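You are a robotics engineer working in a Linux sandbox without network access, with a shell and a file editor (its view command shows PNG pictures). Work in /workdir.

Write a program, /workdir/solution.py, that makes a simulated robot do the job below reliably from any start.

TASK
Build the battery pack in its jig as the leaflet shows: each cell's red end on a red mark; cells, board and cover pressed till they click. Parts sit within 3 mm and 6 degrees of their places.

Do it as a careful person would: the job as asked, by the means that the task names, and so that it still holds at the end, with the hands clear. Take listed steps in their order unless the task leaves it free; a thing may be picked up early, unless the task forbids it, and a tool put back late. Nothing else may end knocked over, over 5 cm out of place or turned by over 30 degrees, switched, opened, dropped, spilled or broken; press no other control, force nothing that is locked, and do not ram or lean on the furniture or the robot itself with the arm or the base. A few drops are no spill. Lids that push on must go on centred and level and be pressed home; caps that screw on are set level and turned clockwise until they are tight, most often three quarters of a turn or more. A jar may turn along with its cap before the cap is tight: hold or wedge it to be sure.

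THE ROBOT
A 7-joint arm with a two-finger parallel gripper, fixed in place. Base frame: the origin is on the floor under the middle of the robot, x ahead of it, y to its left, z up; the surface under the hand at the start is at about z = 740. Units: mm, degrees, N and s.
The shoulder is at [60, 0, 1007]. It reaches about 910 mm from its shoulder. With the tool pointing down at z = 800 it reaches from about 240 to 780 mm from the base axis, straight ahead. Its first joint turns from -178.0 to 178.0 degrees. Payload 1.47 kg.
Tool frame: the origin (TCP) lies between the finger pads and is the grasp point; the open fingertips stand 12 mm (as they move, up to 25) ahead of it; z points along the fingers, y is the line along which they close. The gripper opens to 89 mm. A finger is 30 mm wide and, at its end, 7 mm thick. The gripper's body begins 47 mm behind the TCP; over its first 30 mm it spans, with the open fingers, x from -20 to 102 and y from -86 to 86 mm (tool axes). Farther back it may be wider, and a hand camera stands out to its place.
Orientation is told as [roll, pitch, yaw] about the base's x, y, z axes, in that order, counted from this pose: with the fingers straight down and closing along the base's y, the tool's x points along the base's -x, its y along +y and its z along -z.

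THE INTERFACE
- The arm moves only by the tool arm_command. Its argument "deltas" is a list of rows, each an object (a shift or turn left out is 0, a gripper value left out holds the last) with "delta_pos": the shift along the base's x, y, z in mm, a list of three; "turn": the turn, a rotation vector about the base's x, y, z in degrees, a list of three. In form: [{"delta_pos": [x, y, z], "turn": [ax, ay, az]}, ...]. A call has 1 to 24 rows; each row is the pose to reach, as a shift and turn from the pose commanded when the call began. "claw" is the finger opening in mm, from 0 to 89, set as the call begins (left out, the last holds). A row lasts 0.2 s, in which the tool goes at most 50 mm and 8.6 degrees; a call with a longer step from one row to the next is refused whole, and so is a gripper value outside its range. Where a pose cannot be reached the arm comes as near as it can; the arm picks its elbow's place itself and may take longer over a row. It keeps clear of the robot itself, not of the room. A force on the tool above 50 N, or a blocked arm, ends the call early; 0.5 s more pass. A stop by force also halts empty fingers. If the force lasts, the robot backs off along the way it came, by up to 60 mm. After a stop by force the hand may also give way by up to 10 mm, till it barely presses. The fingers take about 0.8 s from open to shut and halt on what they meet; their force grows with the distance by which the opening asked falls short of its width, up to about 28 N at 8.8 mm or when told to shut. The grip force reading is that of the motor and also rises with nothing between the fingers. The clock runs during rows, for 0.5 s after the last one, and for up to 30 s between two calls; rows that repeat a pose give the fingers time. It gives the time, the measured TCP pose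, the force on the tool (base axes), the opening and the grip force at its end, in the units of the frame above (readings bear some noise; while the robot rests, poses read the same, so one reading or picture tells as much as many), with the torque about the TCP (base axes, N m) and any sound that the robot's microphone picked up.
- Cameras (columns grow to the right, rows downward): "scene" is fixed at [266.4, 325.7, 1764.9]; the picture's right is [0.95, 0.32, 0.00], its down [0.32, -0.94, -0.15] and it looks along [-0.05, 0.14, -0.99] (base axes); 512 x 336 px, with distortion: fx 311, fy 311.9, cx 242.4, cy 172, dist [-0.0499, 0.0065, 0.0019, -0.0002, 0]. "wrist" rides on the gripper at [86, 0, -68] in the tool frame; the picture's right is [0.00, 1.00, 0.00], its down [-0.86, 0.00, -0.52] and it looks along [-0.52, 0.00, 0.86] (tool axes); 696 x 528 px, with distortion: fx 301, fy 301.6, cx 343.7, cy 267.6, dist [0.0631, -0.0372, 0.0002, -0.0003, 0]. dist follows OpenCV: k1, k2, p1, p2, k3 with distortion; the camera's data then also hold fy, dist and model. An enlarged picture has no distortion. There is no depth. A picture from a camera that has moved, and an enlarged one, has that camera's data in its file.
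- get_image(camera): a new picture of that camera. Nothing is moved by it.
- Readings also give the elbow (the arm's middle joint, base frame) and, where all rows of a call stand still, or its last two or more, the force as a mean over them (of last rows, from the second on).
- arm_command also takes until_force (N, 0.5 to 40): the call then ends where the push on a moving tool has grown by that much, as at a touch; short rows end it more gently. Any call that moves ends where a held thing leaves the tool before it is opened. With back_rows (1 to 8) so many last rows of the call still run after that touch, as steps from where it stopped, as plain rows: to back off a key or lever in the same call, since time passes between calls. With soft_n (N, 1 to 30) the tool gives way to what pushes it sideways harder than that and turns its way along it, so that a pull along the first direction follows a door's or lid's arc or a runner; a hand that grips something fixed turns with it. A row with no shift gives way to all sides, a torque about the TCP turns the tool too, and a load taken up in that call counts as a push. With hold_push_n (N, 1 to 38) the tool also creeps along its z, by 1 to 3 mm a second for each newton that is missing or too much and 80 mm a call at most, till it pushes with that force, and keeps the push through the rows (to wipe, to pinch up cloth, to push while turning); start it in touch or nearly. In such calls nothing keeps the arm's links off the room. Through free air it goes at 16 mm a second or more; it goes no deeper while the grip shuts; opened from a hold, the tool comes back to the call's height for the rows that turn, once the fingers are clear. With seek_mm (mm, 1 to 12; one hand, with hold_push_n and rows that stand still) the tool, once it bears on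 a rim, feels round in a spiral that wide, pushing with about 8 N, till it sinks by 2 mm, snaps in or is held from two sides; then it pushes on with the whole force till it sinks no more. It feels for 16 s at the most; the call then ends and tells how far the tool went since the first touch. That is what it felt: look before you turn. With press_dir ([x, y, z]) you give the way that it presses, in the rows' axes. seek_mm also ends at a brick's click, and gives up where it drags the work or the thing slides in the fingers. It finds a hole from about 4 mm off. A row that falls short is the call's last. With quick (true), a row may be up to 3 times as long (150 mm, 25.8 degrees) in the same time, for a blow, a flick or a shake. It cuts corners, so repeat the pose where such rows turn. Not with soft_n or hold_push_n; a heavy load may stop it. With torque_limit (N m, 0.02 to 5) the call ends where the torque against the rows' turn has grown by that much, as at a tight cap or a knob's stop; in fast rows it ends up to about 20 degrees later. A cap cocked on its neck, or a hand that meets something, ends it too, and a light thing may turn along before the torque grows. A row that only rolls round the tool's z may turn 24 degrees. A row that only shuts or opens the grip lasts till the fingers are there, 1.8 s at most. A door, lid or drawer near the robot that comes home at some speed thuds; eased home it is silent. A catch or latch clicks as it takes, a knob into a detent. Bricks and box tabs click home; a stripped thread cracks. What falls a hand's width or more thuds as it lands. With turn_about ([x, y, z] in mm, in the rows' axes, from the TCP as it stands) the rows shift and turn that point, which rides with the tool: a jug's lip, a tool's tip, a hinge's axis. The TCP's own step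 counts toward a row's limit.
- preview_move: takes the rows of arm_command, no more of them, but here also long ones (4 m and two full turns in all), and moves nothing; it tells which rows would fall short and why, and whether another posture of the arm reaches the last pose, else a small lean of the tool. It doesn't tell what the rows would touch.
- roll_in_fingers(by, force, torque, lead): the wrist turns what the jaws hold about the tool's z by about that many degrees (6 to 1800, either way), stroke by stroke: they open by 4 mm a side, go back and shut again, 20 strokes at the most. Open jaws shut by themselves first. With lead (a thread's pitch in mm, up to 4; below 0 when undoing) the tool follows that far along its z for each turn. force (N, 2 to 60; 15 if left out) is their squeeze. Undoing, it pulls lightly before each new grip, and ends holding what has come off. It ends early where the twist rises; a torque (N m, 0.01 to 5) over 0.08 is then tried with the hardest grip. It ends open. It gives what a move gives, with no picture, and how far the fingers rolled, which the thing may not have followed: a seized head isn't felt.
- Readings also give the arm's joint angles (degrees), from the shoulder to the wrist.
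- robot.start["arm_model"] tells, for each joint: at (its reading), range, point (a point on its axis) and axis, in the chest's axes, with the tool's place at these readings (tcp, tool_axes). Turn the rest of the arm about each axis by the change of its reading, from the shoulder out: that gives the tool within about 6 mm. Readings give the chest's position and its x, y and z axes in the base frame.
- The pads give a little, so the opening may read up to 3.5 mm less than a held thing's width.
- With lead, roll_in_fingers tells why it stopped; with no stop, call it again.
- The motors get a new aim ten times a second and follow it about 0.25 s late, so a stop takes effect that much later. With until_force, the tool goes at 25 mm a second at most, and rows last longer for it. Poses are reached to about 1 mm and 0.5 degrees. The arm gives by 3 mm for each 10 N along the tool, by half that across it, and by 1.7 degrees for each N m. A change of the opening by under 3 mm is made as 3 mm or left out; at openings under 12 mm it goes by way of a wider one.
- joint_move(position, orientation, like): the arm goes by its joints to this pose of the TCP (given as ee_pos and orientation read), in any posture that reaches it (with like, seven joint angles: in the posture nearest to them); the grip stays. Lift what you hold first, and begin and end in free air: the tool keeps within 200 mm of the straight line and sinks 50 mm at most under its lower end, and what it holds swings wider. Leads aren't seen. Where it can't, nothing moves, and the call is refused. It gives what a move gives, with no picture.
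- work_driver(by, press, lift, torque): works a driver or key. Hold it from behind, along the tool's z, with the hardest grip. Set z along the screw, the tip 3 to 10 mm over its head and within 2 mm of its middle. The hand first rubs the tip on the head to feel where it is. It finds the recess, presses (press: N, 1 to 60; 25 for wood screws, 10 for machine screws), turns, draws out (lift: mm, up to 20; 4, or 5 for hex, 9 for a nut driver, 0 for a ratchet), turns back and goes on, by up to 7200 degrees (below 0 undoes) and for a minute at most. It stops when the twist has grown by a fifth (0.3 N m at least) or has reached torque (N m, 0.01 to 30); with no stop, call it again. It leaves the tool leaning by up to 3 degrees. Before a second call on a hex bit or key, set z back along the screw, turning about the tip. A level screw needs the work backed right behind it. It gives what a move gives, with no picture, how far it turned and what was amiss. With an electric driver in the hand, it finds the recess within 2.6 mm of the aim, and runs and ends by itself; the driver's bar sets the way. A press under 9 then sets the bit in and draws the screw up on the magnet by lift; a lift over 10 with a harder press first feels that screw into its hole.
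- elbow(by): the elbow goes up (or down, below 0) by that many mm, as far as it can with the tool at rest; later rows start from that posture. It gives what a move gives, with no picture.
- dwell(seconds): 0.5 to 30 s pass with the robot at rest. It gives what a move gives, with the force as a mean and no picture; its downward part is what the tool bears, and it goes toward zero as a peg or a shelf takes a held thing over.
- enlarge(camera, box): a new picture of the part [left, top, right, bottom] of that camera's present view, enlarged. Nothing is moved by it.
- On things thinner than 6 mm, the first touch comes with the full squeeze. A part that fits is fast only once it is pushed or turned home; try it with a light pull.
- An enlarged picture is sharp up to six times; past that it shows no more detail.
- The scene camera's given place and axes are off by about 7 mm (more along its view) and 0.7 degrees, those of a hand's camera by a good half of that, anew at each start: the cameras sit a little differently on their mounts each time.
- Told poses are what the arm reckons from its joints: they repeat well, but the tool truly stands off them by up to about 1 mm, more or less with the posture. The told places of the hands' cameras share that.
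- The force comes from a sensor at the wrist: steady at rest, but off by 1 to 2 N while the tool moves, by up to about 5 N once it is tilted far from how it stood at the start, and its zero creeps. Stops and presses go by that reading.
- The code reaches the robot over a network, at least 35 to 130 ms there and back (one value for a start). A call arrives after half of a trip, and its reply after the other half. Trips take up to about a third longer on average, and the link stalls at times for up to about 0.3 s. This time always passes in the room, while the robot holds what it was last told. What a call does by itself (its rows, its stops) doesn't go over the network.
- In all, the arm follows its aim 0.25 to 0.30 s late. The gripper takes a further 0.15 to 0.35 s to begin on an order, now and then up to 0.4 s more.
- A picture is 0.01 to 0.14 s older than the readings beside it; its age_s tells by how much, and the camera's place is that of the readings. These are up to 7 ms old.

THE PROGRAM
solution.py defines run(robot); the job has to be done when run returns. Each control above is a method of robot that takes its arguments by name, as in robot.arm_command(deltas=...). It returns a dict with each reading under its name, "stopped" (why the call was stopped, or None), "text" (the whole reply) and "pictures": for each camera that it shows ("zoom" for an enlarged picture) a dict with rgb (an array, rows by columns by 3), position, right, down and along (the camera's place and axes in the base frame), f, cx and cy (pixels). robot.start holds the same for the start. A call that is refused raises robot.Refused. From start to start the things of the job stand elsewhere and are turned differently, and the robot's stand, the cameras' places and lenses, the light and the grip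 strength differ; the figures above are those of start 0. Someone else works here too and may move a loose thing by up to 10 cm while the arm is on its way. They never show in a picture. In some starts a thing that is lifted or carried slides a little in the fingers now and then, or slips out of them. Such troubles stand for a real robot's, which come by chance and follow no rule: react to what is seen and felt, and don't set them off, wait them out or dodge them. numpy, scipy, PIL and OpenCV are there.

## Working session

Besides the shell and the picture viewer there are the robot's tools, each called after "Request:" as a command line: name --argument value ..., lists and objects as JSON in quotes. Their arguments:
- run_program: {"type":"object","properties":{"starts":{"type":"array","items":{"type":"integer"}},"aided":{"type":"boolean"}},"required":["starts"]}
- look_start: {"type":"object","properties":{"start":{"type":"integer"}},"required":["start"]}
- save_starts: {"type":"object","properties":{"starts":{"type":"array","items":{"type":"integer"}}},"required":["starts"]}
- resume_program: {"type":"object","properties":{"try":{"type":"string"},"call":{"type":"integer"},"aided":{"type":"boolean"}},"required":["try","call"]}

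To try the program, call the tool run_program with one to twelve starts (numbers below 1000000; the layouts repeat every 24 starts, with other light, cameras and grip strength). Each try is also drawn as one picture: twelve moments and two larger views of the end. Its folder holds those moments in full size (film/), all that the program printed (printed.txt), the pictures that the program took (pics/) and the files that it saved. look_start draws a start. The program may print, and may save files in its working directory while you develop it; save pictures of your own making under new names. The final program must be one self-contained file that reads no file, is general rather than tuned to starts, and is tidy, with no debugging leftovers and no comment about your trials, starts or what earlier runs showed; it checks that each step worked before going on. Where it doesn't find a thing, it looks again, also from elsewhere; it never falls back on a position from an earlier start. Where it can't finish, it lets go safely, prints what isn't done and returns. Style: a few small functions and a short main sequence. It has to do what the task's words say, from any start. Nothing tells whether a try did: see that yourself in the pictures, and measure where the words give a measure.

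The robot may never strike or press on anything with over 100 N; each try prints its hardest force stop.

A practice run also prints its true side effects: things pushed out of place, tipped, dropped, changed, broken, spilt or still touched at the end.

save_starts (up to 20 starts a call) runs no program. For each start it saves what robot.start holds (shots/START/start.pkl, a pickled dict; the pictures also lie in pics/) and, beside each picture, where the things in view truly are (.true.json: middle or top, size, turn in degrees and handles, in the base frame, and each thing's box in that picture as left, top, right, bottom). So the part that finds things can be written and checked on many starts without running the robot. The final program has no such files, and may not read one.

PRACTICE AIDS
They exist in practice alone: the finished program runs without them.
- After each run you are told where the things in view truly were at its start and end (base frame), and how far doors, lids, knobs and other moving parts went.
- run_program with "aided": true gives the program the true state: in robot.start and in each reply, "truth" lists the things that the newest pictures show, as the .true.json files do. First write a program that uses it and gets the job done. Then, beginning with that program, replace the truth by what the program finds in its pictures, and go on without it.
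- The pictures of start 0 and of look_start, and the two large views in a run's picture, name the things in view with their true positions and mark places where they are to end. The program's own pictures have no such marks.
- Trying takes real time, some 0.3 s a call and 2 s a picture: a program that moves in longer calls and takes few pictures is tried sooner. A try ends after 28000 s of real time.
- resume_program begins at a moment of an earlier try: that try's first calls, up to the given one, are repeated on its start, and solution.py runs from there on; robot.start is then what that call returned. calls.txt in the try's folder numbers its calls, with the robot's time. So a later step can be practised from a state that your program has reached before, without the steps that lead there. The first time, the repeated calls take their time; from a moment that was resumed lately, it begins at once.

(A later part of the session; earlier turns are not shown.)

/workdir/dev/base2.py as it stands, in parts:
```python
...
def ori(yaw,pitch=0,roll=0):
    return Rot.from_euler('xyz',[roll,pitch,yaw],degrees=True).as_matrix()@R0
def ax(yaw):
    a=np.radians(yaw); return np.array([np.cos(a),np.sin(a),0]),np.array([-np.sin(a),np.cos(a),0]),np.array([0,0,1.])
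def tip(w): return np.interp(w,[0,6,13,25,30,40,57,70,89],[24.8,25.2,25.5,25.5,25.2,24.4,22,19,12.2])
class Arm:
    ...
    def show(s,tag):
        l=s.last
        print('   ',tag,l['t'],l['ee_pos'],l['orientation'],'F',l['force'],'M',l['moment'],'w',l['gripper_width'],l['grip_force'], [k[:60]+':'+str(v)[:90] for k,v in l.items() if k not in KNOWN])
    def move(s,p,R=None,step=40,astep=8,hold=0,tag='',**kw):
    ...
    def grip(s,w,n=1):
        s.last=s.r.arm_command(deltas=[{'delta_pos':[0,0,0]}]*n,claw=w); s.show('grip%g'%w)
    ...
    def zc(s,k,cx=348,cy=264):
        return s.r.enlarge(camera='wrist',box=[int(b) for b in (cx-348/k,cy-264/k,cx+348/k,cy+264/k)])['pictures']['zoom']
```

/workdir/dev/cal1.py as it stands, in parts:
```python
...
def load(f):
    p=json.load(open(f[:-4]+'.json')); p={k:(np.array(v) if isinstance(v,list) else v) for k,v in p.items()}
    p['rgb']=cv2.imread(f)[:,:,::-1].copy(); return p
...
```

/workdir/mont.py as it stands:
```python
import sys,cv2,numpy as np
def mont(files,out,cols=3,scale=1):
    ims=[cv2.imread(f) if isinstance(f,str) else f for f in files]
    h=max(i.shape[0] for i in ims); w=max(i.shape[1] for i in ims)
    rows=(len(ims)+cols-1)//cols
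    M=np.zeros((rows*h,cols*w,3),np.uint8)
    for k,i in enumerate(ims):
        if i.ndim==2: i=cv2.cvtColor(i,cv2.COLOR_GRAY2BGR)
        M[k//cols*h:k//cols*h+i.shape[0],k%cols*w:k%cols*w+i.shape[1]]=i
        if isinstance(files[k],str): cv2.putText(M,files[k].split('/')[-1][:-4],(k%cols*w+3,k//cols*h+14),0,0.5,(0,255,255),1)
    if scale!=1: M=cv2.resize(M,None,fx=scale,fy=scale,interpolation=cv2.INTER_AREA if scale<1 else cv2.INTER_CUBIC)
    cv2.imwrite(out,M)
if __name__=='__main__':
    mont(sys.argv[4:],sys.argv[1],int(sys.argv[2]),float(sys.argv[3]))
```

```bash
cd /workdir; D=$(ls -d runs/* | tail -1); cut -c1-230 $D/printed.txt; tail -1 $D/calls.txt; cat > dev/showlog.py <<'EOF'
import sys,pickle,cv2; sys.path.insert(0,'/workdir')
from mont import mont
L=pickle.load(open(sys.argv[1]+'/log.pkl','rb')); ims=[]
for k,v in L.items():
    im=v[0]['rgb'][:,:,::-1].copy(); cv2.putText(im,k,(5,25),0,0.9,(0,255,255),2); ims.append(im)
mont(ims,'/workdir/pics/a.png',int(sys.argv[2]),float(sys.argv[3]))
EOF
python3 dev/showlog.py $D 4 0.65
```

```text
     1.9 [29.2, 457.9, 819.4] [0.0, -0.2, 1.1] F [0.0, 0.0, -0.3] M [0.0, -0.03, -0.01] w 72.2 0.0 []
     4.5 [28.6, 458.1, 769.9] [0.0, -0.2, 1.1] F [0.0, 0.2, 0.2] M [-0.04, 0.01, 0.01] w 72.2 0.1 []
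    grip45 5.9 [28.6, 458.0, 770.3] [0.1, -0.2, 1.1] F [0.1, 0.2, -0.3] M [-0.04, 0.02, 0.02] w 57.4 28.2 ['mean force:[0.22, -0.02, 0.54]']
     7.2 [28.6, 458.2, 800.1] [0.1, -0.2, 1.1] F [-0.2, 0.4, -0.8] M [-0.07, -0.04, -0.01] w 57.4 27.8 []
     8.8 [108.4, 594.9, 792.3] [0.0, 0.2, 0.2] F [0.1, 0.4, -1.0] M [-0.09, 0.01, 0.0] w 57.4 28.0 []
    seat shell 11.1 [108.2, 595.6, 778.1] [0.0, 0.0, 0.2] F [0.2, 0.2, 0.5] M [-0.03, -0.07, 0.0] w 57.4 27.8 ['stopped in row 7:the force on the tool changed by as much as was asked; the commanded pose now lies on the ']
    grip70 12.5 [108.5, 594.9, 778.0] [0.0, 0.0, 0.2] F [0.2, 0.4, -0.2] M [-0.08, 0.02, 0.0] w 70.3 0.1 ['mean force:[0.04, 0.49, -0.05]']
     13.5 [108.1, 594.0, 829.2] [0.0, 0.0, 0.2] F [0.0, -0.1, -0.3] M [0.0, -0.01, 0.0] w 70.3 0.0 []
     16.0 [291.5, 649.0, 820.4] [0.0, 0.2, 2.3] F [0.5, 0.5, -0.3] M [-0.09, 0.06, 0.02] w 62.5 0.1 []
     19.2 [292.2, 648.4, 777.8] [0.0, 0.2, 2.3] F [0.4, -0.1, -0.1] M [0.01, 0.06, 0.0] w 62.5 0.1 []
    grip44 21.1 [292.2, 648.4, 778.0] [0.0, 0.2, 2.3] F [0.4, 0.0, 0.1] M [-0.01, 0.05, 0.0] w 51.1 19.1 ['mean force:[0.41, -0.07, 0.07]']
     22.5 [292.3, 648.5, 810.3] [0.0, 0.2, 2.3] F [0.4, 0.2, -0.5] M [-0.04, 0.04, 0.0] w 51.1 19.6 []
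     24.7 [5.8, 594.8, 805.3] [-0.2, 0.1, 0.0] F [0.3, 0.7, -0.2] M [-0.13, 0.05, 0.0] w 51.1 19.1 []
    seat plate 27.7 [7.1, 594.6, 789.2] [-0.1, -0.1, 0.0] F [2.5, 0.1, 0.6] M [-0.08, -0.05, -0.02] w 51.1 18.9 ['stopped in row 11:the force on the tool changed by as much as was asked; the commanded pose now lies on the ']
    grip60 28.9 [4.6, 594.2, 789.6] [-0.1, -0.1, 0.0] F [0.1, -0.2, 0.1] M [0.02, 0.01, 0.0] w 60.3 0.0 ['mean force:[1.28, -0.02, 0.34]']
     29.8 [4.1, 593.9, 819.7] [-0.1, -0.1, 0.0] F [0.2, 0.4, -0.3] M [-0.08, 0.03, 0.01] w 60.3 0.0 []
     32.3 [333.9, 649.8, 819.8] [0.2, 0.2, 2.3] F [0.5, 0.3, 0.1] M [-0.05, 0.07, 0.01] w 60.3 0.0 []
     34.7 [334.0, 649.8, 777.3] [0.2, 0.2, 2.3] F [0.4, 0.1, 0.2] M [-0.04, 0.05, 0.01] w 60.3 0.1 []
    grip44 36.1 [334.0, 649.8, 777.7] [0.2, 0.2, 2.3] F [0.3, 0.0, 0.6] M [-0.03, 0.05, 0.0] w 51.1 19.3 ['mean force:[0.25, -0.02, 0.45]']
     37.5 [334.2, 650.4, 810.7] [0.2, 0.2, 2.3] F [0.5, 0.2, -0.2] M [-0.04, 0.07, 0.01] w 51.1 19.3 []
     39.6 [73.3, 594.1, 805.6] [0.1, -0.1, 0.2] F [0.4, -0.2, -0.7] M [-0.01, 0.06, 0.0] w 51.1 19.9 []
    seat plate 42.6 [75.2, 595.0, 790.4] [0.3, -0.4, 0.0] F [1.8, 0.4, 0.2] M [-0.06, 0.0, -0.01] w 51.1 19.3 ['stopped in row 11:the force on the tool changed by as much as was asked; the commanded pose now lies on the ']
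    grip60 43.8 [73.3, 594.5, 790.3] [0.1, 0.0, 0.1] F [0.3, 0.3, 0.2] M [-0.06, 0.04, 0.0] w 60.3 0.2 ['mean force:[1.0, 0.39, 0.13]']
     44.6 [73.8, 593.7, 819.3] [0.1, 0.0, 0.1] F [0.6, 0.2, 0.4] M [-0.04, 0.07, 0.0] w 60.3 0.0 []
     47.4 [374.6, 650.5, 819.4] [0.0, -0.3, 2.5] F [0.3, 0.2, 0.1] M [-0.06, 0.03, -0.01] w 60.3 0.1 []
     49.7 [375.5, 652.6, 778.2] [-0.1, -0.3, 2.5] F [0.0, 0.2, 0.0] M [-0.05, 0.0, 0.01] w 60.3 0.0 []
    grip44 51.1 [375.8, 651.8, 778.3] [-0.2, -0.3, 2.5] F [0.5, 0.2, 0.4] M [-0.08, 0.03, 0.01] w 51.1 20.0 ['mean force:[0.22, 0.17, 0.19]']
     53.1 [374.8, 650.4, 810.3] [-0.2, -0.3, 2.5] F [0.6, 0.3, -0.2] M [-0.05, 0.08, 0.0] w 51.1 19.9 []
     55.2 [146.7, 595.4, 806.7] [0.2, -0.2, -0.2] F [4.7, 1.1, 0.8] M [0.06, -0.18, 0.01] w 51.1 20.4 []
    seat plate 56.6 [146.1, 595.5, 804.8] [0.2, -0.1, -0.2] F [0.5, 0.3, 0.4] M [-0.07, 0.03, 0.0] w 51.1 19.5 ['stopped in row 4:the force on the tool changed by as much as was asked; the commanded pose now lies on the ']
    grip60 57.8 [146.8, 596.2, 804.8] [0.2, -0.1, -0.2] F [0.3, 0.1, 0.2] M [-0.03, 0.04, -0.01] w 60.3 0.0 ['mean force:[0.33, 0.28, 0.25]']
     58.6 [147.0, 596.3, 820.6] [0.2, -0.1, -0.2] F [0.7, 0.8, -0.1] M [-0.13, 0.1, -0.01] w 60.3 0.0 []
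     60.9 [383.6, 645.3, 819.4] [0.0, 0.0, 1.7] F [0.1, 0.3, 0.3] M [-0.06, 0.01, 0.0] w 60.3 0.0 ['out of reach, approached as far as the arm can:row 7 (row 7: the arm is stretched; short by 35.0 mm and 0.0 degrees)']
     63.2 [383.3, 645.1, 778.9] [0.1, -0.1, 1.7] F [0.2, 0.3, 0.2] M [-0.05, 0.03, -0.01] w 60.3 0.1 []
    grip44 64.8 [383.3, 645.1, 778.6] [0.1, -0.1, 1.9] F [0.4, 0.4, 0.3] M [-0.07, 0.05, 0.0] w 43.7 0.1 ['mean force:[0.38, 0.46, 0.23]']
     66.2 [383.1, 645.4, 810.4] [0.1, -0.1, 2.0] F [0.5, 0.4, 0.0] M [-0.06, 0.06, 0.0] w 43.7 0.0 []
     68.0 [210.9, 594.5, 805.7] [0.1, 0.0, 0.4] F [0.5, 0.6, -0.3] M [-0.11, 0.1, 0.01] w 43.7 0.2 []
    seat plate 70.9 [211.8, 595.3, 786.5] [0.1, 0.1, 0.3] F [0.1, -0.1, 2.5] M [-0.11, 0.03, -0.01] w 43.7 0.1 []
    grip60 72.3 [211.7, 595.0, 785.3] [0.1, 0.1, 0.3] F [0.3, 0.4, 0.0] M [-0.07, 0.05, 0.0] w 59.6 0.0 ['mean force:[0.19, 0.05, 1.35]']
     73.1 [212.0, 594.8, 819.3] [0.0, 0.1, 0.3] F [0.7, 0.4, -0.2] M [-0.07, 0.11, 0.0] w 59.6 0.1 []
     75.1 [109.7, 595.0, 851.7] [0.1, 0.1, 0.3] F [0.4, 0.4, 0.2] M [-0.08, 0.06, 0.01] w 59.6 0.1 []
53 75.1 s enlarge
```

View /workdir/pics/a.png

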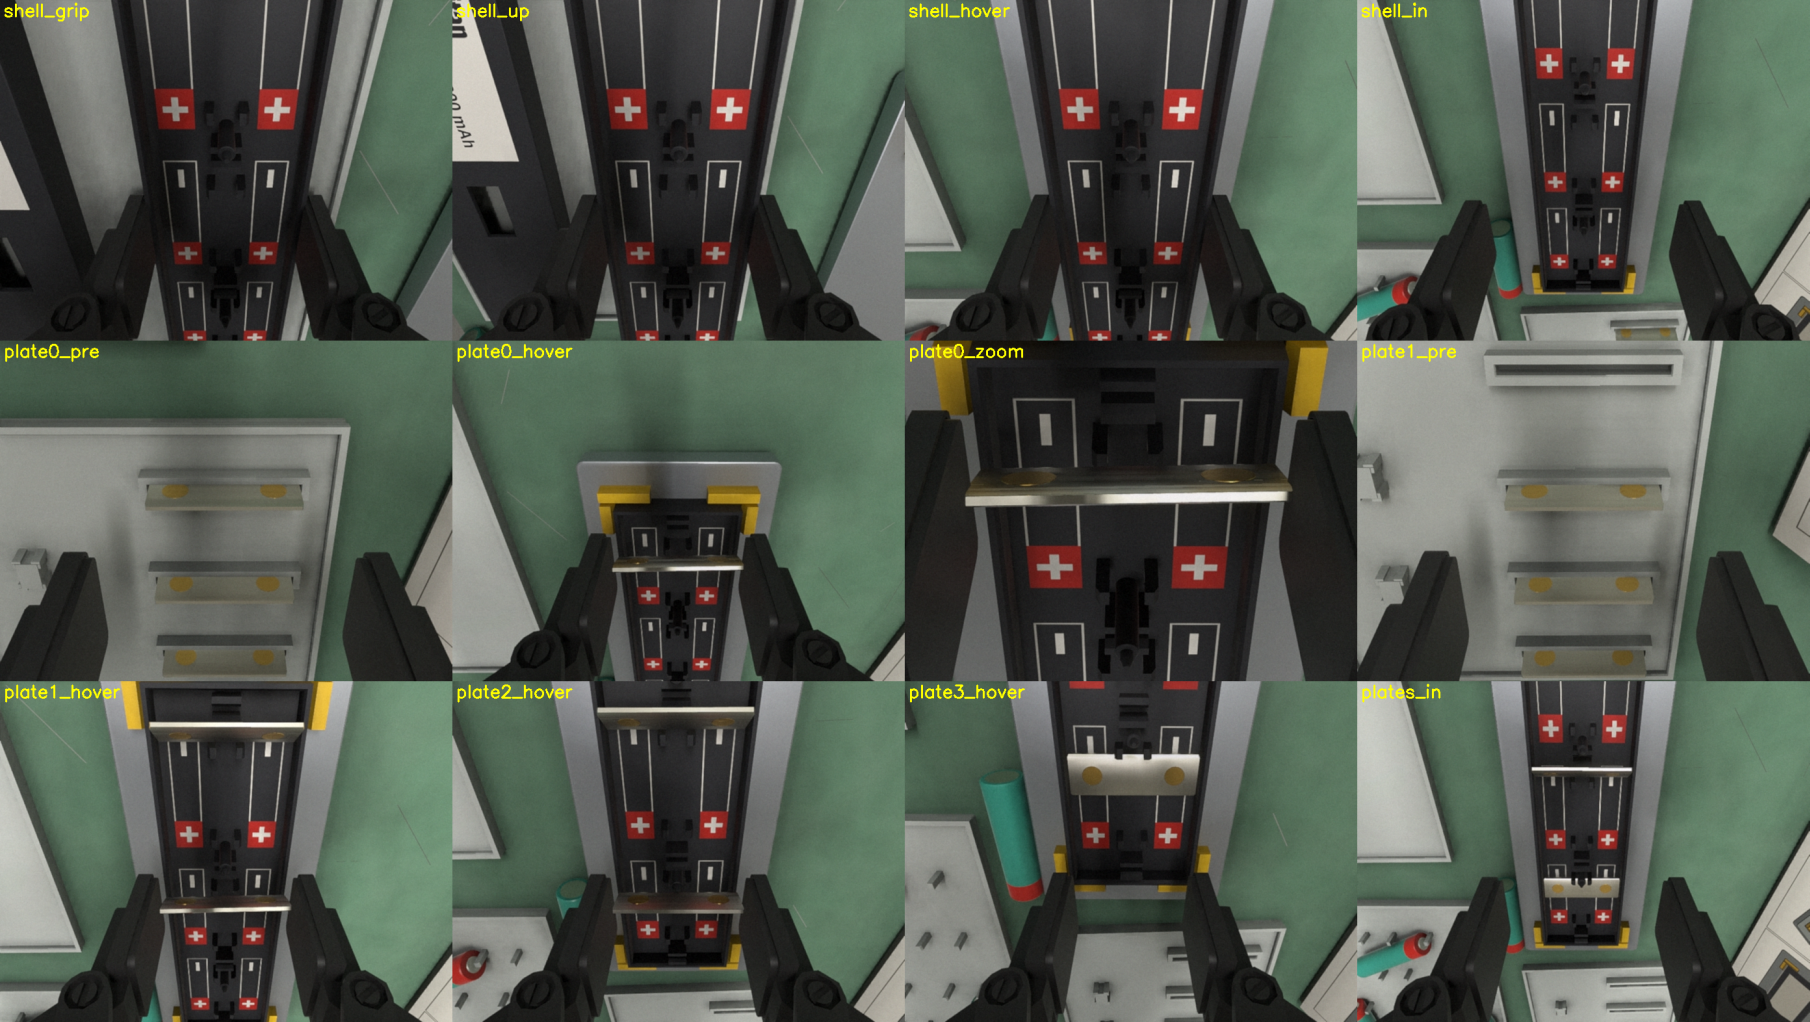

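```bash
cd /workdir; cat dev/base2.py > solution.py; cat >> solution.py <<'EOF'
def run(robot):
    a=Arm(robot); log={}
    def shot(tag,k=1.6,cy=290):
        log[tag]=(a.zc(k,344,cy),{k:v for k,v in a.last.items() if k!='pictures'})
    def tcp(P,R,w): return np.array(P)-R[:,2]*tip(w)
    J=np.array([108.4,594.9,752]); X,Y,Z=ax(0.15); RJ=ori(0.15)
    a.move([28.8,458.3,820],ori(1),claw=72)
    a.z(747.5+22,until_force=5)
    a.grip(45)
    a.z(810,step=15)
    a.move(J+Z*(22+3.5+25),RJ)
    a.z(752+22,until_force=6,step=3,tag='seat shell')
    a.grip(70); a.z(830)
    Xp,Yp,_=ax(2.3)
    for k in range(4):
        P=np.array([292,648.3,761-9.5])+Xp*42*k
        pit=-20 if k==3 else -10 if k==2 else 0
        R=ori(2.3,pit); off=-R[:,0]*(5 if pit else 0)*-1
        p=tcp(P,R,51)-R[:,0]*(5 if pit else 0)
        a.move(p+Z*40,R,claw=62); 
        a.move(p,until_force=4,step=10)
        a.grip(40); a.move(p+Z*10,step=2); a.z(830,step=10); shot(f'plate{k}_held',3,340)
        S=J+X*(-103.5+69*k)+Z*(2.5+7.5)
        R=ori(.15,pit); p=tcp(S,R,51)-R[:,0]*(5 if pit else 0)
        a.move([p[0],p[1],830],R); a.move(p+Z*24); shot(f'plate{k}_hover')
        a.move(p-Z*2,until_force=4,step=2,tag='seat plate')
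        a.grip(60); a.z(830)
    a.move(J+Z*100,RJ); shot('plates_in')
    cells=[((354,377.6,753.1),180),((246,438.5,753.1),117),((207,321.5,749.1),20)]
    for (P,yaw),(bx,by) in zip(cells,[(0,16.5),(69,16.5),(-69,16.5)]):
        flip=0 if abs(yaw)<90 else -180
        R=ori(yaw+flip); p=tcp(np.array(P)-Z*4,R,18)
        a.move([p[0],p[1],830],R,claw=28); shot('cell_pre%d'%bx,2.5)
        a.move(p,until_force=4,step=10); a.grip(5); a.z(830,step=15); shot('cell_held%d'%bx,2.5,340)
        a.move(J+Z*80,ori(flip/2))
        R=ori(.15+flip); p=tcp(J+X*bx+Y*by+Z*(11.6-4),R,18)
        a.move([p[0],p[1],830],R); a.move(p+Z*24); shot('cell_hover%d'%bx)
        a.move(p,until_force=5,step=2,tag='seat cell'); a.grip(26); a.z(815); shot('cell_laid%d'%bx)
        a.grip(0)
        a.z(752+20+25-4,until_force=3,step=2,tag='touch cell')
        z=a.cp[2]
        for dz in (2,4,6,8,10,12):
            a.z(z-dz,hold=2,step=1,tag='press')
        a.z(830); a.grip(40); shot('cell_in%d'%bx)
        a.move(J+Z*80,ori(-90))
    pickle.dump(log,open('log.pkl','wb'))
EOF
```

```text
(no output)
```

Request:
run_program --starts '[0]'

```text
start 0: the program ran to its end; ended at 218 s after 136 calls; force stops 3, the hardest at 51 N; side effects: none; picture: runs/010_start0/film.png
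truly, at the start (base frame, mm): battery jig middle [110.0, 595.0, 749.0], turned 0.0 degrees; battery shell middle [30.0, 459.0, 756.0], turned 1.0 degrees; contact plate middle [293.0, 648.0, 753.0], turned 2.0 degrees; protection board middle [468.0, 459.0, 746.0], turned -136.0 degrees; battery cover middle [32.0, 371.0, 751.0], turned 1.0 degrees; lithium cell middle [206.0, 539.0, 749.0], turned 1.0 degrees; lithium cell middle [355.0, 378.0, 753.0], turned 180.0 degrees; lithium cell middle [208.0, 322.0, 749.0], turned 20.0 degrees; lithium cell middle [368.0, 502.0, 753.0], turned 14.0 degrees; lithium cell middle [247.0, 439.0, 753.0], turned 117.0 degrees; lithium cell middle [474.0, 676.0, 749.0], turned -91.0 degrees; shell tray middle [31.0, 415.0, 743.0], turned 1.0 degrees; cell tray middle [305.0, 430.0, 747.0], turned 0.0 degrees
truly, at the end (base frame, mm): battery jig middle [110.0, 595.0, 749.0], turned 0.0 degrees; battery shell middle [110.0, 595.0, 764.0], turned 0.0 degrees; contact plate middle [7.0, 595.0, 763.0], turned 0.0 degrees; contact plate middle [76.0, 595.0, 763.0], turned 1.0 degrees; contact plate middle [145.0, 595.0, 763.0], turned 0.0 degrees; contact plate middle [214.0, 595.0, 763.0], turned 0.0 degrees; protection board middle [468.0, 459.0, 746.0], turned -136.0 degrees; battery cover middle [32.0, 371.0, 751.0], turned 1.0 degrees; lithium cell middle [206.0, 539.0, 749.0], turned 1.0 degrees; lithium cell middle [110.0, 612.0, 764.0], turned 0.0 degrees; lithium cell middle [41.0, 612.0, 764.0], turned 0.0 degrees; lithium cell middle [368.0, 501.0, 753.0], turned 13.0 degrees; lithium cell middle [179.0, 612.0, 764.0], turned 0.0 degrees; lithium cell middle [474.0, 676.0, 749.0], turned -91.0 degrees; shell tray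 middle [31.0, 415.0, 743.0], turned 1.0 degrees; battery leaflet middle [157.0, 839.0, 873.0], turned -6.0 degrees
N', 'stopped in row 13:the force on the tool changed by as much as was asked; the commanded pose now lies on the ']
    grip26 195.0 [39.3, 611.1, 787.9] [-0.1, 0.0, 0.1] F [0.4, 0.3, 0.3] M [-0.05, 0.06, -0.01] w 25.9 0.1 ['mean force:[0.29, 0.3, 0.49]', 'stops so far:2, the hardest at 51 N']
     195.8 [39.1, 610.8, 814.6] [-0.1, 0.0, 0.2] F [0.9, 0.4, 0.1] M [-0.07, 0.13, 0.01] w 25.9 0.1 ['stops so far:2, the hardest at 51 N']
    grip0 197.1 [39.4, 611.0, 815.0] [-0.1, 0.0, 0.2] F [0.6, 0.5, 0.3] M [-0.08, 0.09, 0.0] w 0.0 21.9 ['mean force:[0.61, 0.37, 0.34]', 'stops so far:2, the hardest at 51 N']
    touch cell 200.0 [39.2, 611.9, 796.9] [-0.1, 0.0, 0.2] F [0.5, 0.2, 0.8] M [-0.07, 0.06, 0.0] w 0.0 22.0 ['stops so far:2, the hardest at 51 N', 'stopped in row 11:the force on the tool changed by as much as was asked; the commanded pose now lies on the ']
    press 201.4 [39.2, 612.0, 796.7] [0.0, 0.1, 0.2] F [0.5, 0.0, 3.3] M [-0.07, 0.09, 0.0] w 0.0 22.2 ['mean force:[0.52, 0.04, 3.27]', 'stops so far:2, the hardest at 51 N']
    press 202.8 [39.3, 612.5, 796.7] [0.2, 0.1, 0.2] F [0.6, -0.1, 5.7] M [-0.07, 0.09, -0.01] w 0.0 21.7 ['mean force:[0.59, -0.2, 5.54]', 'stops so far:2, the hardest at 51 N']
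    press 205.0 [39.3, 613.8, 796.8] [0.3, 0.0, 0.2] F [0.7, -4.7, 14.6] M [-0.13, 0.0, 0.0] w 0.0 22.0 ['mean force:[0.7, -4.68, 14.52]', 'heard:snap', 'stops so far:2, the hardest at 51 N']
    press 207.6 [39.3, 613.9, 796.6] [0.2, 0.0, 0.2] F [0.8, -12.0, 26.1] M [-0.31, -0.02, 0.0] w 0.0 21.6 ['mean force:[0.9, -11.76, 26.06]', 'stops so far:2, the hardest at 51 N']
    press 210.6 [39.2, 614.0, 796.5] [0.4, 0.0, 0.2] F [0.9, -19.6, 41.7] M [-0.57, -0.01, -0.03] w 0.0 21.8 ['mean force:[0.89, -19.87, 41.65]', 'stops so far:2, the hardest at 51 N']
    press 211.6 [39.3, 613.9, 797.0] [0.0, 0.0, 0.2] F [1.0, -3.4, 4.2] M [-0.1, 0.14, 0.01] w 0.0 22.4 ['stops so far:3, the hardest at 51 N', 'stopped in row 3:the force on the tool passed its limit at 51 N (the readings are from after the stop); the']
     213.2 [38.8, 615.0, 827.5] [0.2, 0.0, 0.2] F [0.4, 0.1, 0.1] M [-0.03, 0.06, 0.0] w 0.0 21.6 ['stops so far:3, the hardest at 51 N']
    grip40 214.6 [38.8, 615.0, 827.5] [0.2, 0.0, 0.2] F [0.4, 0.2, 0.1] M [-0.04, 0.07, 0.01] w 40.0 0.1 ['mean force:[0.43, 0.15, 0.08]', 'stops so far:3, the hardest at 51 N']
     217.7 [108.1, 595.2, 831.0] [0.0, 0.1, -89.9] F [0.0, 0.0, 0.1] M [-0.01, 0.0, -0.01] w 40.0 0.1 ['stops so far:3, the hardest at 51 N']
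```

```bash
cd /workdir; D=$(ls -d runs/* | tail -1); grep -E "seat|touch|press|grip|reach" $D/printed.txt | cut -c1-200 | sed 's/stopped in row.*/STOP/' ; tail -1 $D/calls.txt; python3 dev/showlog.py $D 6 0.45
```

```text
    grip45 5.9 [28.3, 457.9, 769.9] [0.1, -0.2, 1.1] F [0.1, 0.5, 0.2] M [-0.07, 0.02, -0.01] w 57.4 28.2 ['mean force:[0.2, 0.19, 0.71]']
    seat shell 12.3 [107.7, 595.6, 777.8] [-0.1, 0.0, 0.2] F [0.1, 0.1, 0.5] M [-0.04, -0.09, 0.03] w 57.4 27.9 ['STOP
    grip70 14.5 [108.1, 594.7, 777.8] [-0.1, 0.0, 0.2] F [0.3, 0.0, 0.2] M [-0.02, 0.05, 0.01] w 70.3 0.1 ['mean force:[0.13, 0.08, 0.25]']
    grip40 22.4 [291.5, 648.5, 775.0] [-0.1, 0.1, 2.4] F [-0.1, 1.1, 1.9] M [-0.01, 0.04, -0.01] w 51.1 27.9 ['mean force:[0.21, 0.3, 0.6]']
    seat plate 32.4 [4.9, 595.3, 785.9] [0.2, 0.0, 0.0] F [0.5, 0.6, 1.1] M [-0.08, 0.06, 0.0] w 51.1 28.2 ['STOP
    grip60 33.6 [5.5, 594.2, 785.6] [0.2, 0.0, 0.0] F [0.1, 0.4, 0.2] M [-0.07, 0.0, 0.01] w 60.3 0.1 ['mean force:[0.18, 0.45, 0.49]']
    grip40 40.6 [333.9, 650.0, 774.7] [0.0, -0.1, 2.5] F [0.3, 0.7, 0.7] M [-0.04, 0.04, 0.0] w 51.1 28.3 ['mean force:[0.23, 0.3, 0.41]']
    seat plate 50.7 [73.6, 595.7, 785.6] [-0.1, 0.1, 0.0] F [0.5, 0.5, 0.7] M [-0.02, 0.08, 0.02] w 51.1 27.8 ['STOP
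    grip60 51.9 [74.2, 594.7, 785.6] [-0.1, 0.1, 0.0] F [0.3, 0.2, 0.2] M [-0.03, 0.04, 0.01] w 60.3 0.0 ['mean force:[0.32, 0.2, 0.34]']
    grip40 58.7 [376.8, 651.7, 774.8] [0.1, -10.0, 2.4] F [0.2, 0.1, 0.8] M [-0.05, 0.04, 0.0] w 51.1 28.0 ['mean force:[0.32, 0.15, 0.67]']
    seat plate 68.5 [143.8, 595.5, 788.0] [-0.2, -9.8, -0.1] F [0.2, 0.0, 1.2] M [-0.04, 0.06, 0.01] w 51.1 28.2 ['STOP
    grip60 69.9 [143.8, 595.5, 787.9] [-0.2, -9.8, -0.1] F [0.3, 0.3, 0.4] M [-0.05, 0.04, 0.0] w 60.3 0.0 ['mean force:[0.23, 0.16, 0.5]']
    grip40 78.1 [415.6, 653.1, 775.3] [0.1, -20.0, 2.1] F [0.1, 0.1, 0.4] M [-0.03, 0.03, -0.01] w 51.1 28.0 ['mean force:[0.01, 0.13, 0.29]']
    seat plate 87.4 [208.7, 595.3, 789.3] [0.2, -20.1, 0.2] F [0.4, 0.2, 0.8] M [-0.05, 0.06, -0.01] w 51.1 27.9 ['STOP
    grip60 89.0 [208.8, 595.3, 789.2] [0.2, -20.1, 0.2] F [0.5, 0.1, 0.0] M [-0.03, 0.07, -0.01] w 60.3 0.0 ['mean force:[0.36, 0.21, 0.22]']
    grip5 98.0 [353.6, 377.6, 774.8] [0.0, 0.0, 0.0] F [0.3, 0.8, 0.2] M [-0.07, 0.07, 0.01] w 18.1 28.0 ['mean force:[0.31, 0.58, 0.06]']
    seat cell 109.8 [108.2, 611.7, 787.7] [-0.2, -0.2, -179.8] F [0.5, -0.1, 0.8] M [-0.03, 0.07, 0.0] w 18.1 27.5 ['STOP
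    grip26 111.0 [108.2, 611.7, 787.6] [-0.2, -0.2, -179.8] F [0.4, 0.3, 0.2] M [-0.05, 0.06, 0.01] w 25.9 0.1 ['mean force:[0.5, 0.06, 0.47]']
    grip0 113.2 [108.1, 610.9, 814.7] [-0.2, -0.2, -179.8] F [0.4, 0.1, 0.1] M [-0.01, 0.07, 0.01] w 0.0 22.0 ['mean force:[0.33, 0.11, 0.07]']
    touch cell 116.3 [107.9, 611.7, 796.5] [-0.2, -0.2, -179.8] F [0.5, 0.0, 1.0] M [-0.02, 0.07, 0.01] w 0.0 22.1 ['STOP
    press 117.7 [107.9, 612.1, 796.4] [-0.3, -0.1, -179.8] F [0.5, -0.3, 3.5] M [-0.03, 0.08, 0.02] w 0.0 21.8 ['mean force:[0.34, -0.16, 3.45]']
    press 119.1 [107.9, 612.7, 796.4] [-0.4, -0.2, -179.8] F [-0.3, -0.3, 6.1] M [-0.06, 0.03, -0.02] w 0.0 22.3 ['mean force:[-0.12, -0.32, 6.04]']
    press 121.3 [108.4, 612.9, 796.4] [-0.4, -0.1, -179.8] F [-0.4, -5.9, 15.9] M [-0.2, 0.0, 0.01] w 0.0 22.2 ['mean force:[-0.42, -5.82, 16.0]', 'heard:snap']
    press 123.9 [108.4, 613.0, 796.3] [-0.4, -0.1, -179.8] F [-1.8, -13.6, 29.5] M [-0.43, 0.0, 0.02] w 0.0 22.4 ['mean force:[-1.76, -13.5, 29.28]']
    press 126.7 [108.5, 613.7, 796.8] [-0.1, -0.2, -179.8] F [0.4, -1.4, 3.9] M [-0.04, 0.04, 0.0] w 0.0 22.0 ['mean force:[-3.36, -22.57, 44.61]', 'stops so far:1, the hardest at 50 N', 'stopped in r
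    press 130.3 [108.6, 613.9, 796.6] [-0.2, -0.2, -179.8] F [-2.0, -12.6, 23.3] M [-0.38, 0.05, 0.0] w 0.0 22.3 ['mean force:[-2.06, -12.54, 23.22]', 'stops so far:1, the hardest at 50 N']
    grip40 133.0 [108.1, 613.8, 816.8] [-0.2, -0.2, -179.8] F [0.1, 0.0, -0.2] M [-0.01, 0.01, 0.0] w 40.0 0.0 ['mean force:[0.06, 0.04, -0.13]', 'stops so far:1, the hardest at 50 N']
    grip5 142.1 [246.0, 438.7, 779.7] [-0.2, 0.1, -63.3] F [-1.2, -1.7, 3.2] M [0.06, 0.13, 0.07] w 16.6 27.4 ['mean force:[-0.79, -0.77, 2.12]', 'stops so far:1, the hardest at 50 N']
    seat cell 152.7 [177.7, 612.2, 790.0] [-0.1, 0.0, -179.8] F [0.2, 0.2, 0.6] M [-0.06, 0.04, 0.01] w 16.3 27.9 ['stops so far:1, the hardest at 50 N', 'STOP
    grip26 154.0 [177.0, 611.1, 789.9] [-0.1, 0.0, -179.8] F [0.7, 0.6, 0.4] M [-0.1, 0.11, 0.02] w 25.5 0.0 ['mean force:[0.57, 0.5, 0.34]', 'stops so far:1, the hardest at 50 N']
    grip0 156.2 [176.9, 611.6, 814.8] [-0.1, 0.0, -179.8] F [0.5, 0.3, 0.1] M [-0.06, 0.07, 0.0] w 0.0 22.4 ['mean force:[0.42, 0.35, 0.06]', 'stops so far:1, the hardest at 50 N']
    touch cell 159.2 [177.3, 612.0, 796.6] [-0.1, 0.0, -179.8] F [0.4, 0.2, 0.6] M [-0.07, 0.09, 0.0] w 0.0 22.7 ['stops so far:1, the hardest at 50 N', 'STOP
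    press 160.6 [177.2, 612.5, 796.4] [-0.2, 0.0, -179.8] F [0.3, -0.2, 3.1] M [-0.03, 0.12, 0.0] w 0.0 21.3 ['mean force:[0.26, -0.33, 3.1]', 'stops so far:1, the hardest at 50 N']
    press 162.0 [177.2, 612.7, 796.4] [-0.4, 0.0, -179.8] F [0.4, -0.5, 5.6] M [-0.02, 0.08, 0.02] w 0.0 22.2 ['mean force:[0.5, -0.48, 5.6]', 'stops so far:1, the hardest at 50 N']
    press 164.2 [177.5, 614.6, 796.4] [-0.7, 0.0, -179.8] F [-1.3, -2.2, 13.9] M [-0.11, 0.11, -0.01] w 0.0 22.8 ['mean force:[-1.31, -2.26, 13.81]', 'heard:snap', 'stops so far:1, the hardest at 50 N
    press 166.8 [177.6, 614.7, 796.3] [-0.7, 0.0, -179.8] F [-3.2, -8.8, 25.3] M [-0.29, 0.14, -0.01] w 0.0 22.8 ['mean force:[-3.15, -8.72, 25.21]', 'stops so far:1, the hardest at 50 N']
    press 169.8 [177.6, 614.8, 796.2] [-0.6, -0.1, -179.8] F [-5.8, -18.2, 41.7] M [-0.56, 0.18, 0.0] w 0.0 22.5 ['mean force:[-5.8, -18.17, 41.63]', 'stops so far:1, the hardest at 50 N']
    press 171.1 [177.7, 614.8, 796.6] [-0.2, -0.1, -179.8] F [-1.0, -4.8, 5.9] M [-0.17, 0.1, -0.07] w 0.0 22.5 ['stops so far:2, the hardest at 51 N', 'STOP
    grip40 173.4 [178.4, 615.5, 828.0] [-0.7, 0.0, -179.8] F [0.2, 0.5, 0.3] M [-0.08, 0.03, 0.0] w 40.0 0.1 ['mean force:[0.25, 0.49, 0.25]', 'stops so far:2, the hardest at 51 N']
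    grip5 184.6 [207.2, 322.4, 772.3] [-0.3, 0.0, 20.1] F [0.0, 0.4, 0.7] M [-0.06, 0.06, 0.0] w 18.1 27.9 ['mean force:[0.2, 0.35, 0.56]', 'stops so far:2, the hardest at 51 N']
    seat cell 193.8 [39.3, 611.2, 788.0] [-0.1, 0.0, 0.1] F [0.1, 0.4, 0.9] M [-0.06, 0.02, -0.01] w 18.1 27.9 ['stops so far:2, the hardest at 51 N', 'STOP
    grip26 195.0 [39.3, 611.1, 787.9] [-0.1, 0.0, 0.1] F [0.4, 0.3, 0.3] M [-0.05, 0.06, -0.01] w 25.9 0.1 ['mean force:[0.29, 0.3, 0.49]', 'stops so far:2, the hardest at 51 N']
    grip0 197.1 [39.4, 611.0, 815.0] [-0.1, 0.0, 0.2] F [0.6, 0.5, 0.3] M [-0.08, 0.09, 0.0] w 0.0 21.9 ['mean force:[0.61, 0.37, 0.34]', 'stops so far:2, the hardest at 51 N']
    touch cell 200.0 [39.2, 611.9, 796.9] [-0.1, 0.0, 0.2] F [0.5, 0.2, 0.8] M [-0.07, 0.06, 0.0] w 0.0 22.0 ['stops so far:2, the hardest at 51 N', 'STOP
    press 201.4 [39.2, 612.0, 796.7] [0.0, 0.1, 0.2] F [0.5, 0.0, 3.3] M [-0.07, 0.09, 0.0] w 0.0 22.2 ['mean force:[0.52, 0.04, 3.27]', 'stops so far:2, the hardest at 51 N']
    press 202.8 [39.3, 612.5, 796.7] [0.2, 0.1, 0.2] F [0.6, -0.1, 5.7] M [-0.07, 0.09, -0.01] w 0.0 21.7 ['mean force:[0.59, -0.2, 5.54]', 'stops so far:2, the hardest at 51 N']
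    press 205.0 [39.3, 613.8, 796.8] [0.3, 0.0, 0.2] F [0.7, -4.7, 14.6] M [-0.13, 0.0, 0.0] w 0.0 22.0 ['mean force:[0.7, -4.68, 14.52]', 'heard:snap', 'stops so far:2, the hardest at 51 N']
    press 207.6 [39.3, 613.9, 796.6] [0.2, 0.0, 0.2] F [0.8, -12.0, 26.1] M [-0.31, -0.02, 0.0] w 0.0 21.6 ['mean force:[0.9, -11.76, 26.06]', 'stops so far:2, the hardest at 51 N']
    press 210.6 [39.2, 614.0, 796.5] [0.4, 0.0, 0.2] F [0.9, -19.6, 41.7] M [-0.57, -0.01, -0.03] w 0.0 21.8 ['mean force:[0.89, -19.87, 41.65]', 'stops so far:2, the hardest at 51 N']
    press 211.6 [39.3, 613.9, 797.0] [0.0, 0.0, 0.2] F [1.0, -3.4, 4.2] M [-0.1, 0.14, 0.01] w 0.0 22.4 ['stops so far:3, the hardest at 51 N', 'STOP
    grip40 214.6 [38.8, 615.0, 827.5] [0.2, 0.0, 0.2] F [0.4, 0.2, 0.1] M [-0.04, 0.07, 0.01] w 40.0 0.1 ['mean force:[0.43, 0.15, 0.08]', 'stops so far:3, the hardest at 51 N']
136 217.7 s arm_command
```

View /workdir/pics/a.png

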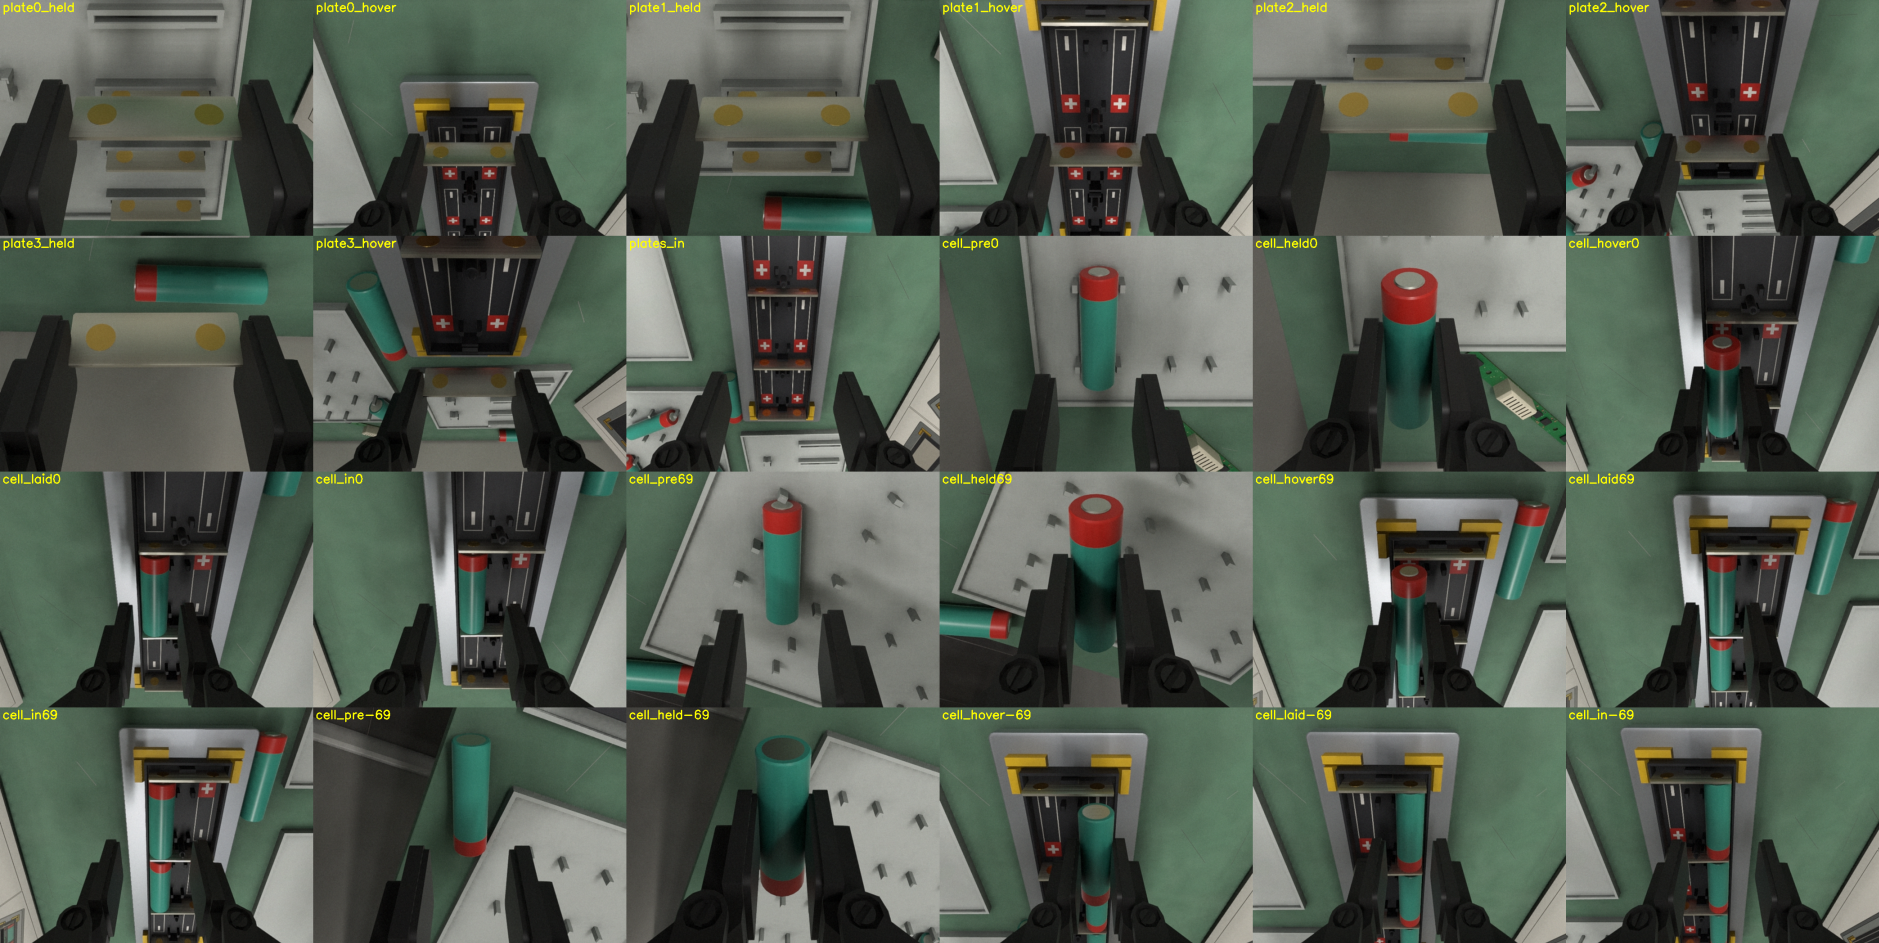

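```bash
cd /workdir; sed -i "s/if k not in KNOWN\])/if k not in KNOWN and k not in ('mean force','stops so far')])/; s/k\[:60\]+':'+str(v)\[:90\]/k[:40]+':'+str(v)[:40]/" dev/base2.py; cat dev/base2.py > solution.py; cat >> solution.py <<'EOF'
def run(robot):
    a=Arm(robot); log={}
    def shot(tag,k=1.6,cy=290):
        log[tag]=(a.zc(k,344,cy),{k:v for k,v in a.last.items() if k!='pictures'})
    def tcp(P,R,w): return np.array(P)-R[:,2]*tip(w)
    J=np.array([108.4,594.9,752]); X,Y,Z=ax(0.15); RJ=ori(0.15)
    def press(forces):
        a.z(a.cp[2]-40,until_force=3,step=3,tag='touch')
        for f in forces:
            r=a.move(a.cp,hold=6,hold_push_n=f,tag='press%d'%f)
            if 'heard' in r: print(r['text']); break
    def place(flip,bx,by):
        a.move(J+Z*80,ori(flip/2))
        R=ori(.15+flip); p=tcp(J+X*bx+Y*by+Z*(11.6-4),R,18)
        a.move([p[0],p[1],830],R); a.move(p+Z*24); shot('cell_hover%d'%bx)
        a.move(p,until_force=5,step=2,tag='seat cell'); a.grip(26); a.z(805)
        a.grip(0); press((8,12,16,20,26,32)); a.z(830); a.grip(40)
        a.move(J+Z*80,ori(-90))
    def pick(P,R,w=28,w2=18):
        p=tcp(np.array(P),R,w2)
        a.move(p-R[:,2]*50,R,claw=w); 
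        a.move(p,until_force=4,step=10,tag='down'); a.grip(0); a.z(840,step=15)
    S=np.array([29,458,753.2])
    pick(np.array([367,501.5,750.5])+ax(13)[0]*8,ori(13)); shot('c_held',2.5,340)
    place(0,8,-16.5) if False else None
    R=ori(0);a.move(S+Z*90,R); a.move(tcp(S-Z*5+X*8,R,18),until_force=3,step=5,tag='stage'); a.grip(30); a.z(830); shot('staged',2)
    pick(S-Z*4,ori(0)); place(0,0,-16.5)
    pick([205,538.5-8,743],ori(-89),82,65); shot('end_held',2,340)
    R=ori(-90);a.move(S+Z*90,R); a.move(tcp(S-Z*8-Y*8,R,65),until_force=3,step=5,tag='stage'); a.grip(80); a.z(830); shot('staged2',2)
    pick(S-Z*4,ori(0)); place(0,69,-16.5)
    a.move([400,600,860],ori(-91))
    R=Rot.from_euler('y',-10,degrees=True).as_matrix()@ori(-91,22)
    pick([473,675.3,746.3],R,26); shot('far_held',2,340)
    a.move([300,500,860]);R=ori(0,22);a.move(S+Z*100,R); a.move(tcp(S-Z*6,R,18),until_force=3,step=5,tag='stage'); a.grip(30); a.z(830); a.move(S+Z*90,ori(0)); shot('staged3',2)
    pick(S-Z*4,ori(0)); place(0,-69,-16.5)
    a.move(J+Z*100,RJ); shot('cells_in',1.2)
    Xb=ax(-136)[0]
    a.move([400,459,860],ori(0))
    pick(np.array([466.8,458.1,743])+Xb*14,ori(44-5),30,13); shot('board_held',2,310)
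    a.move([300,500,860],ori(-60)); a.move(J+Z*100,ori(-179.85))
    p=tcp(J+X*14+Z*23,a.cR,13); a.move(p+Z*14); shot('board_hover')
    a.move(p-Z*3,until_force=4,step=2,tag='seat board'); shot('board_seat');a.grip(24); a.z(825); shot('board_laid'); a.grip(0); press((8,12,16,20,26,32)); a.z(850); a.grip(70); shot('board_in')
    a.move([100,500,860],ori(-90))
    pick([30.8,370.3,748],ori(1),72,57); shot('cover_held',1.2)
    a.move(J+Z*90,RJ); p=tcp(J+Z*(11+4),RJ,57); a.move(p+Z*26); shot('cover_hover',1.2)
    a.move(p-Z*3,until_force=4,step=2,tag='seat cover'); a.grip(70); a.z(830); shot('cover_laid',1.2)
    a.grip(0); a.move(J+Z*70-X*25); press((8,12,16,20,26,32,38)); a.z(850); a.grip(80); shot('cover_in',1.2)
    a.move(J+Z*100,ori(-90,-15)); shot('side',1.5)
    pickle.dump(log,open('log.pkl','wb'))
EOF
```

```text
(no output)
```

Request:
resume_program --try "runs/010_start0" --call 136

```text
start 0: the program ran to its end; ended at 459 s after 151 calls; force stops 3, the hardest at 51 N; side effects: none; picture: runs/011_start0/film.png
truly, at the start (base frame, mm): battery jig middle [110.0, 595.0, 749.0], turned 0.0 degrees; battery shell middle [30.0, 459.0, 756.0], turned 1.0 degrees; contact plate middle [293.0, 648.0, 753.0], turned 2.0 degrees; protection board middle [468.0, 459.0, 746.0], turned -136.0 degrees; battery cover middle [32.0, 371.0, 751.0], turned 1.0 degrees; lithium cell middle [206.0, 539.0, 749.0], turned 1.0 degrees; lithium cell middle [355.0, 378.0, 753.0], turned 180.0 degrees; lithium cell middle [208.0, 322.0, 749.0], turned 20.0 degrees; lithium cell middle [368.0, 502.0, 753.0], turned 14.0 degrees; lithium cell middle [247.0, 439.0, 753.0], turned 117.0 degrees; lithium cell middle [474.0, 676.0, 749.0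], turned -91.0 degrees; shell tray middle [31.0, 415.0, 743.0], turned 1.0 degrees; cell tray middle [305.0, 430.0, 747.0], turned 0.0 degrees
truly, at the end (base frame, mm): battery jig middle [110.0, 595.0, 749.0], turned 0.0 degrees; battery shell middle [110.0, 595.0, 764.0], turned 0.0 degrees; protection board middle [110.0, 595.0, 779.0], turned 0.0 degrees; battery cover middle [107.0, 613.0, 774.0], turned -1.0 degrees; lithium cell middle [179.0, 578.0, 764.0], turned 0.0 degrees; lithium cell middle [110.0, 611.0, 764.0], turned 0.0 degrees; lithium cell middle [100.0, 565.0, 785.0], turned 0.0 degrees; cell tray middle [35.0, 496.0, 766.0], turned -3.0 degrees; shell tray middle [31.0, 415.0, 743.0], turned 1.0 degrees; battery leaflet middle [157.0, 839.0, 873.0], turned -6.0 degrees; plate tray middle [358.0, 618.0, 746.0], turned 2.0 degrees; label printer middle [-188.0, 755.0, 802.0], turned 0.0 degrees
30.5, 370.2, 819.9] [0.4, -0.2, 0.8] F [0.6, 0.4, 0.0] M [-0.08, 0.08, 0.0] w 72.5 0.1 []
    down 425.2 [30.6, 370.3, 769.6] [0.4, -0.1, 0.6] F [0.5, 0.3, 0.0] M [-0.07, 0.08, 0.01] w 72.5 0.1 []
    grip0 427.3 [30.6, 370.1, 769.8] [0.0, -0.1, 0.7] F [1.1, -0.4, 1.1] M [-0.02, -0.13, -0.08] w 57.4 27.6 []
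     428.9 [30.3, 370.1, 839.8] [0.0, -0.2, 0.7] F [0.5, 0.1, -0.7] M [-0.03, 0.07, 0.0] w 57.4 27.6 []
     431.6 [107.9, 594.5, 841.8] [-0.1, 0.2, 0.2] F [0.6, 0.1, -0.5] M [-0.03, 0.09, 0.0] w 57.4 27.6 []
     432.4 [108.4, 594.9, 817.7] [-0.1, 0.2, 0.3] F [0.6, -0.1, 3.8] M [-0.18, 0.09, 0.02] w 57.4 27.9 []
    seat cover 433.6 [108.4, 595.3, 817.8] [-0.2, 0.2, 0.2] F [0.5, -0.2, 1.2] M [-0.1, 0.08, -0.01] w 57.4 27.9 ['stopped in row 3:the force on the tool changed by as much']
    grip70 434.8 [108.4, 594.9, 817.7] [-0.2, 0.2, 0.2] F [0.6, 0.3, -0.2] M [-0.08, 0.09, 0.0] w 69.6 0.0 []
     435.6 [108.4, 594.4, 829.9] [-0.2, 0.2, 0.2] F [0.3, 0.3, 0.3] M [-0.06, 0.04, 0.0] w 69.6 0.1 []
    grip0 437.4 [108.4, 594.5, 830.1] [-0.2, 0.1, 0.2] F [0.5, 0.3, 0.3] M [-0.06, 0.06, 0.01] w 0.0 20.8 []
     438.2 [84.1, 594.8, 821.9] [-0.2, 0.1, 0.1] F [0.7, 0.0, -0.6] M [-0.03, 0.08, -0.01] w 0.0 20.5 []
    touch 439.5 [83.4, 595.3, 817.3] [-0.3, 0.1, 0.2] F [0.5, 0.5, 0.1] M [-0.1, 0.07, 0.01] w 0.0 20.3 ['stopped in row 4:the force on the tool changed by as much']
    press8 441.5 [83.2, 596.8, 816.0] [0.2, -0.1, 0.2] F [0.5, -0.6, 7.5] M [-0.1, -0.06, -0.01] w 0.0 20.9 []
    press12 443.5 [83.1, 597.3, 814.8] [0.3, -0.1, 0.2] F [0.2, -2.5, 11.9] M [-0.16, -0.12, -0.03] w 0.0 20.0 []
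    press16 445.5 [83.3, 597.8, 814.4] [0.4, -0.1, 0.2] F [0.0, -3.3, 15.9] M [-0.16, -0.07, -0.03] w 0.0 20.3 []
    press20 447.5 [83.2, 599.2, 813.4] [0.6, 0.0, 0.2] F [-0.3, -3.6, 19.8] M [-0.24, 0.01, -0.03] w 0.0 20.8 []
    press26 449.5 [83.3, 600.8, 812.6] [0.9, 0.1, 0.2] F [0.0, -3.2, 24.9] M [-0.22, 0.07, -0.02] w 0.0 20.6 []
    press32 451.5 [83.4, 602.5, 811.8] [1.2, 0.0, 0.2] F [0.4, -5.2, 31.4] M [-0.26, 0.03, 0.0] w 0.0 20.7 []
    press38 453.6 [83.6, 604.0, 811.2] [1.5, 0.0, 0.2] F [-0.2, -6.1, 37.7] M [-0.32, 0.02, 0.0] w 0.0 20.5 []
     454.4 [83.2, 594.4, 820.3] [-0.2, 0.2, 0.3] F [-0.1, 0.0, -0.4] M [-0.02, -0.03, 0.0] w 0.0 20.8 []
    grip80 456.2 [83.1, 594.4, 821.2] [-0.2, 0.2, 0.2] F [0.4, 0.0, 0.0] M [-0.02, 0.04, -0.01] w 79.5 0.2 []
     459.3 [108.2, 595.0, 852.6] [0.4, -14.9, -90.3] F [0.8, 0.3, 0.1] M [-0.06, 0.09, -0.03] w 79.5 0.0 []
```

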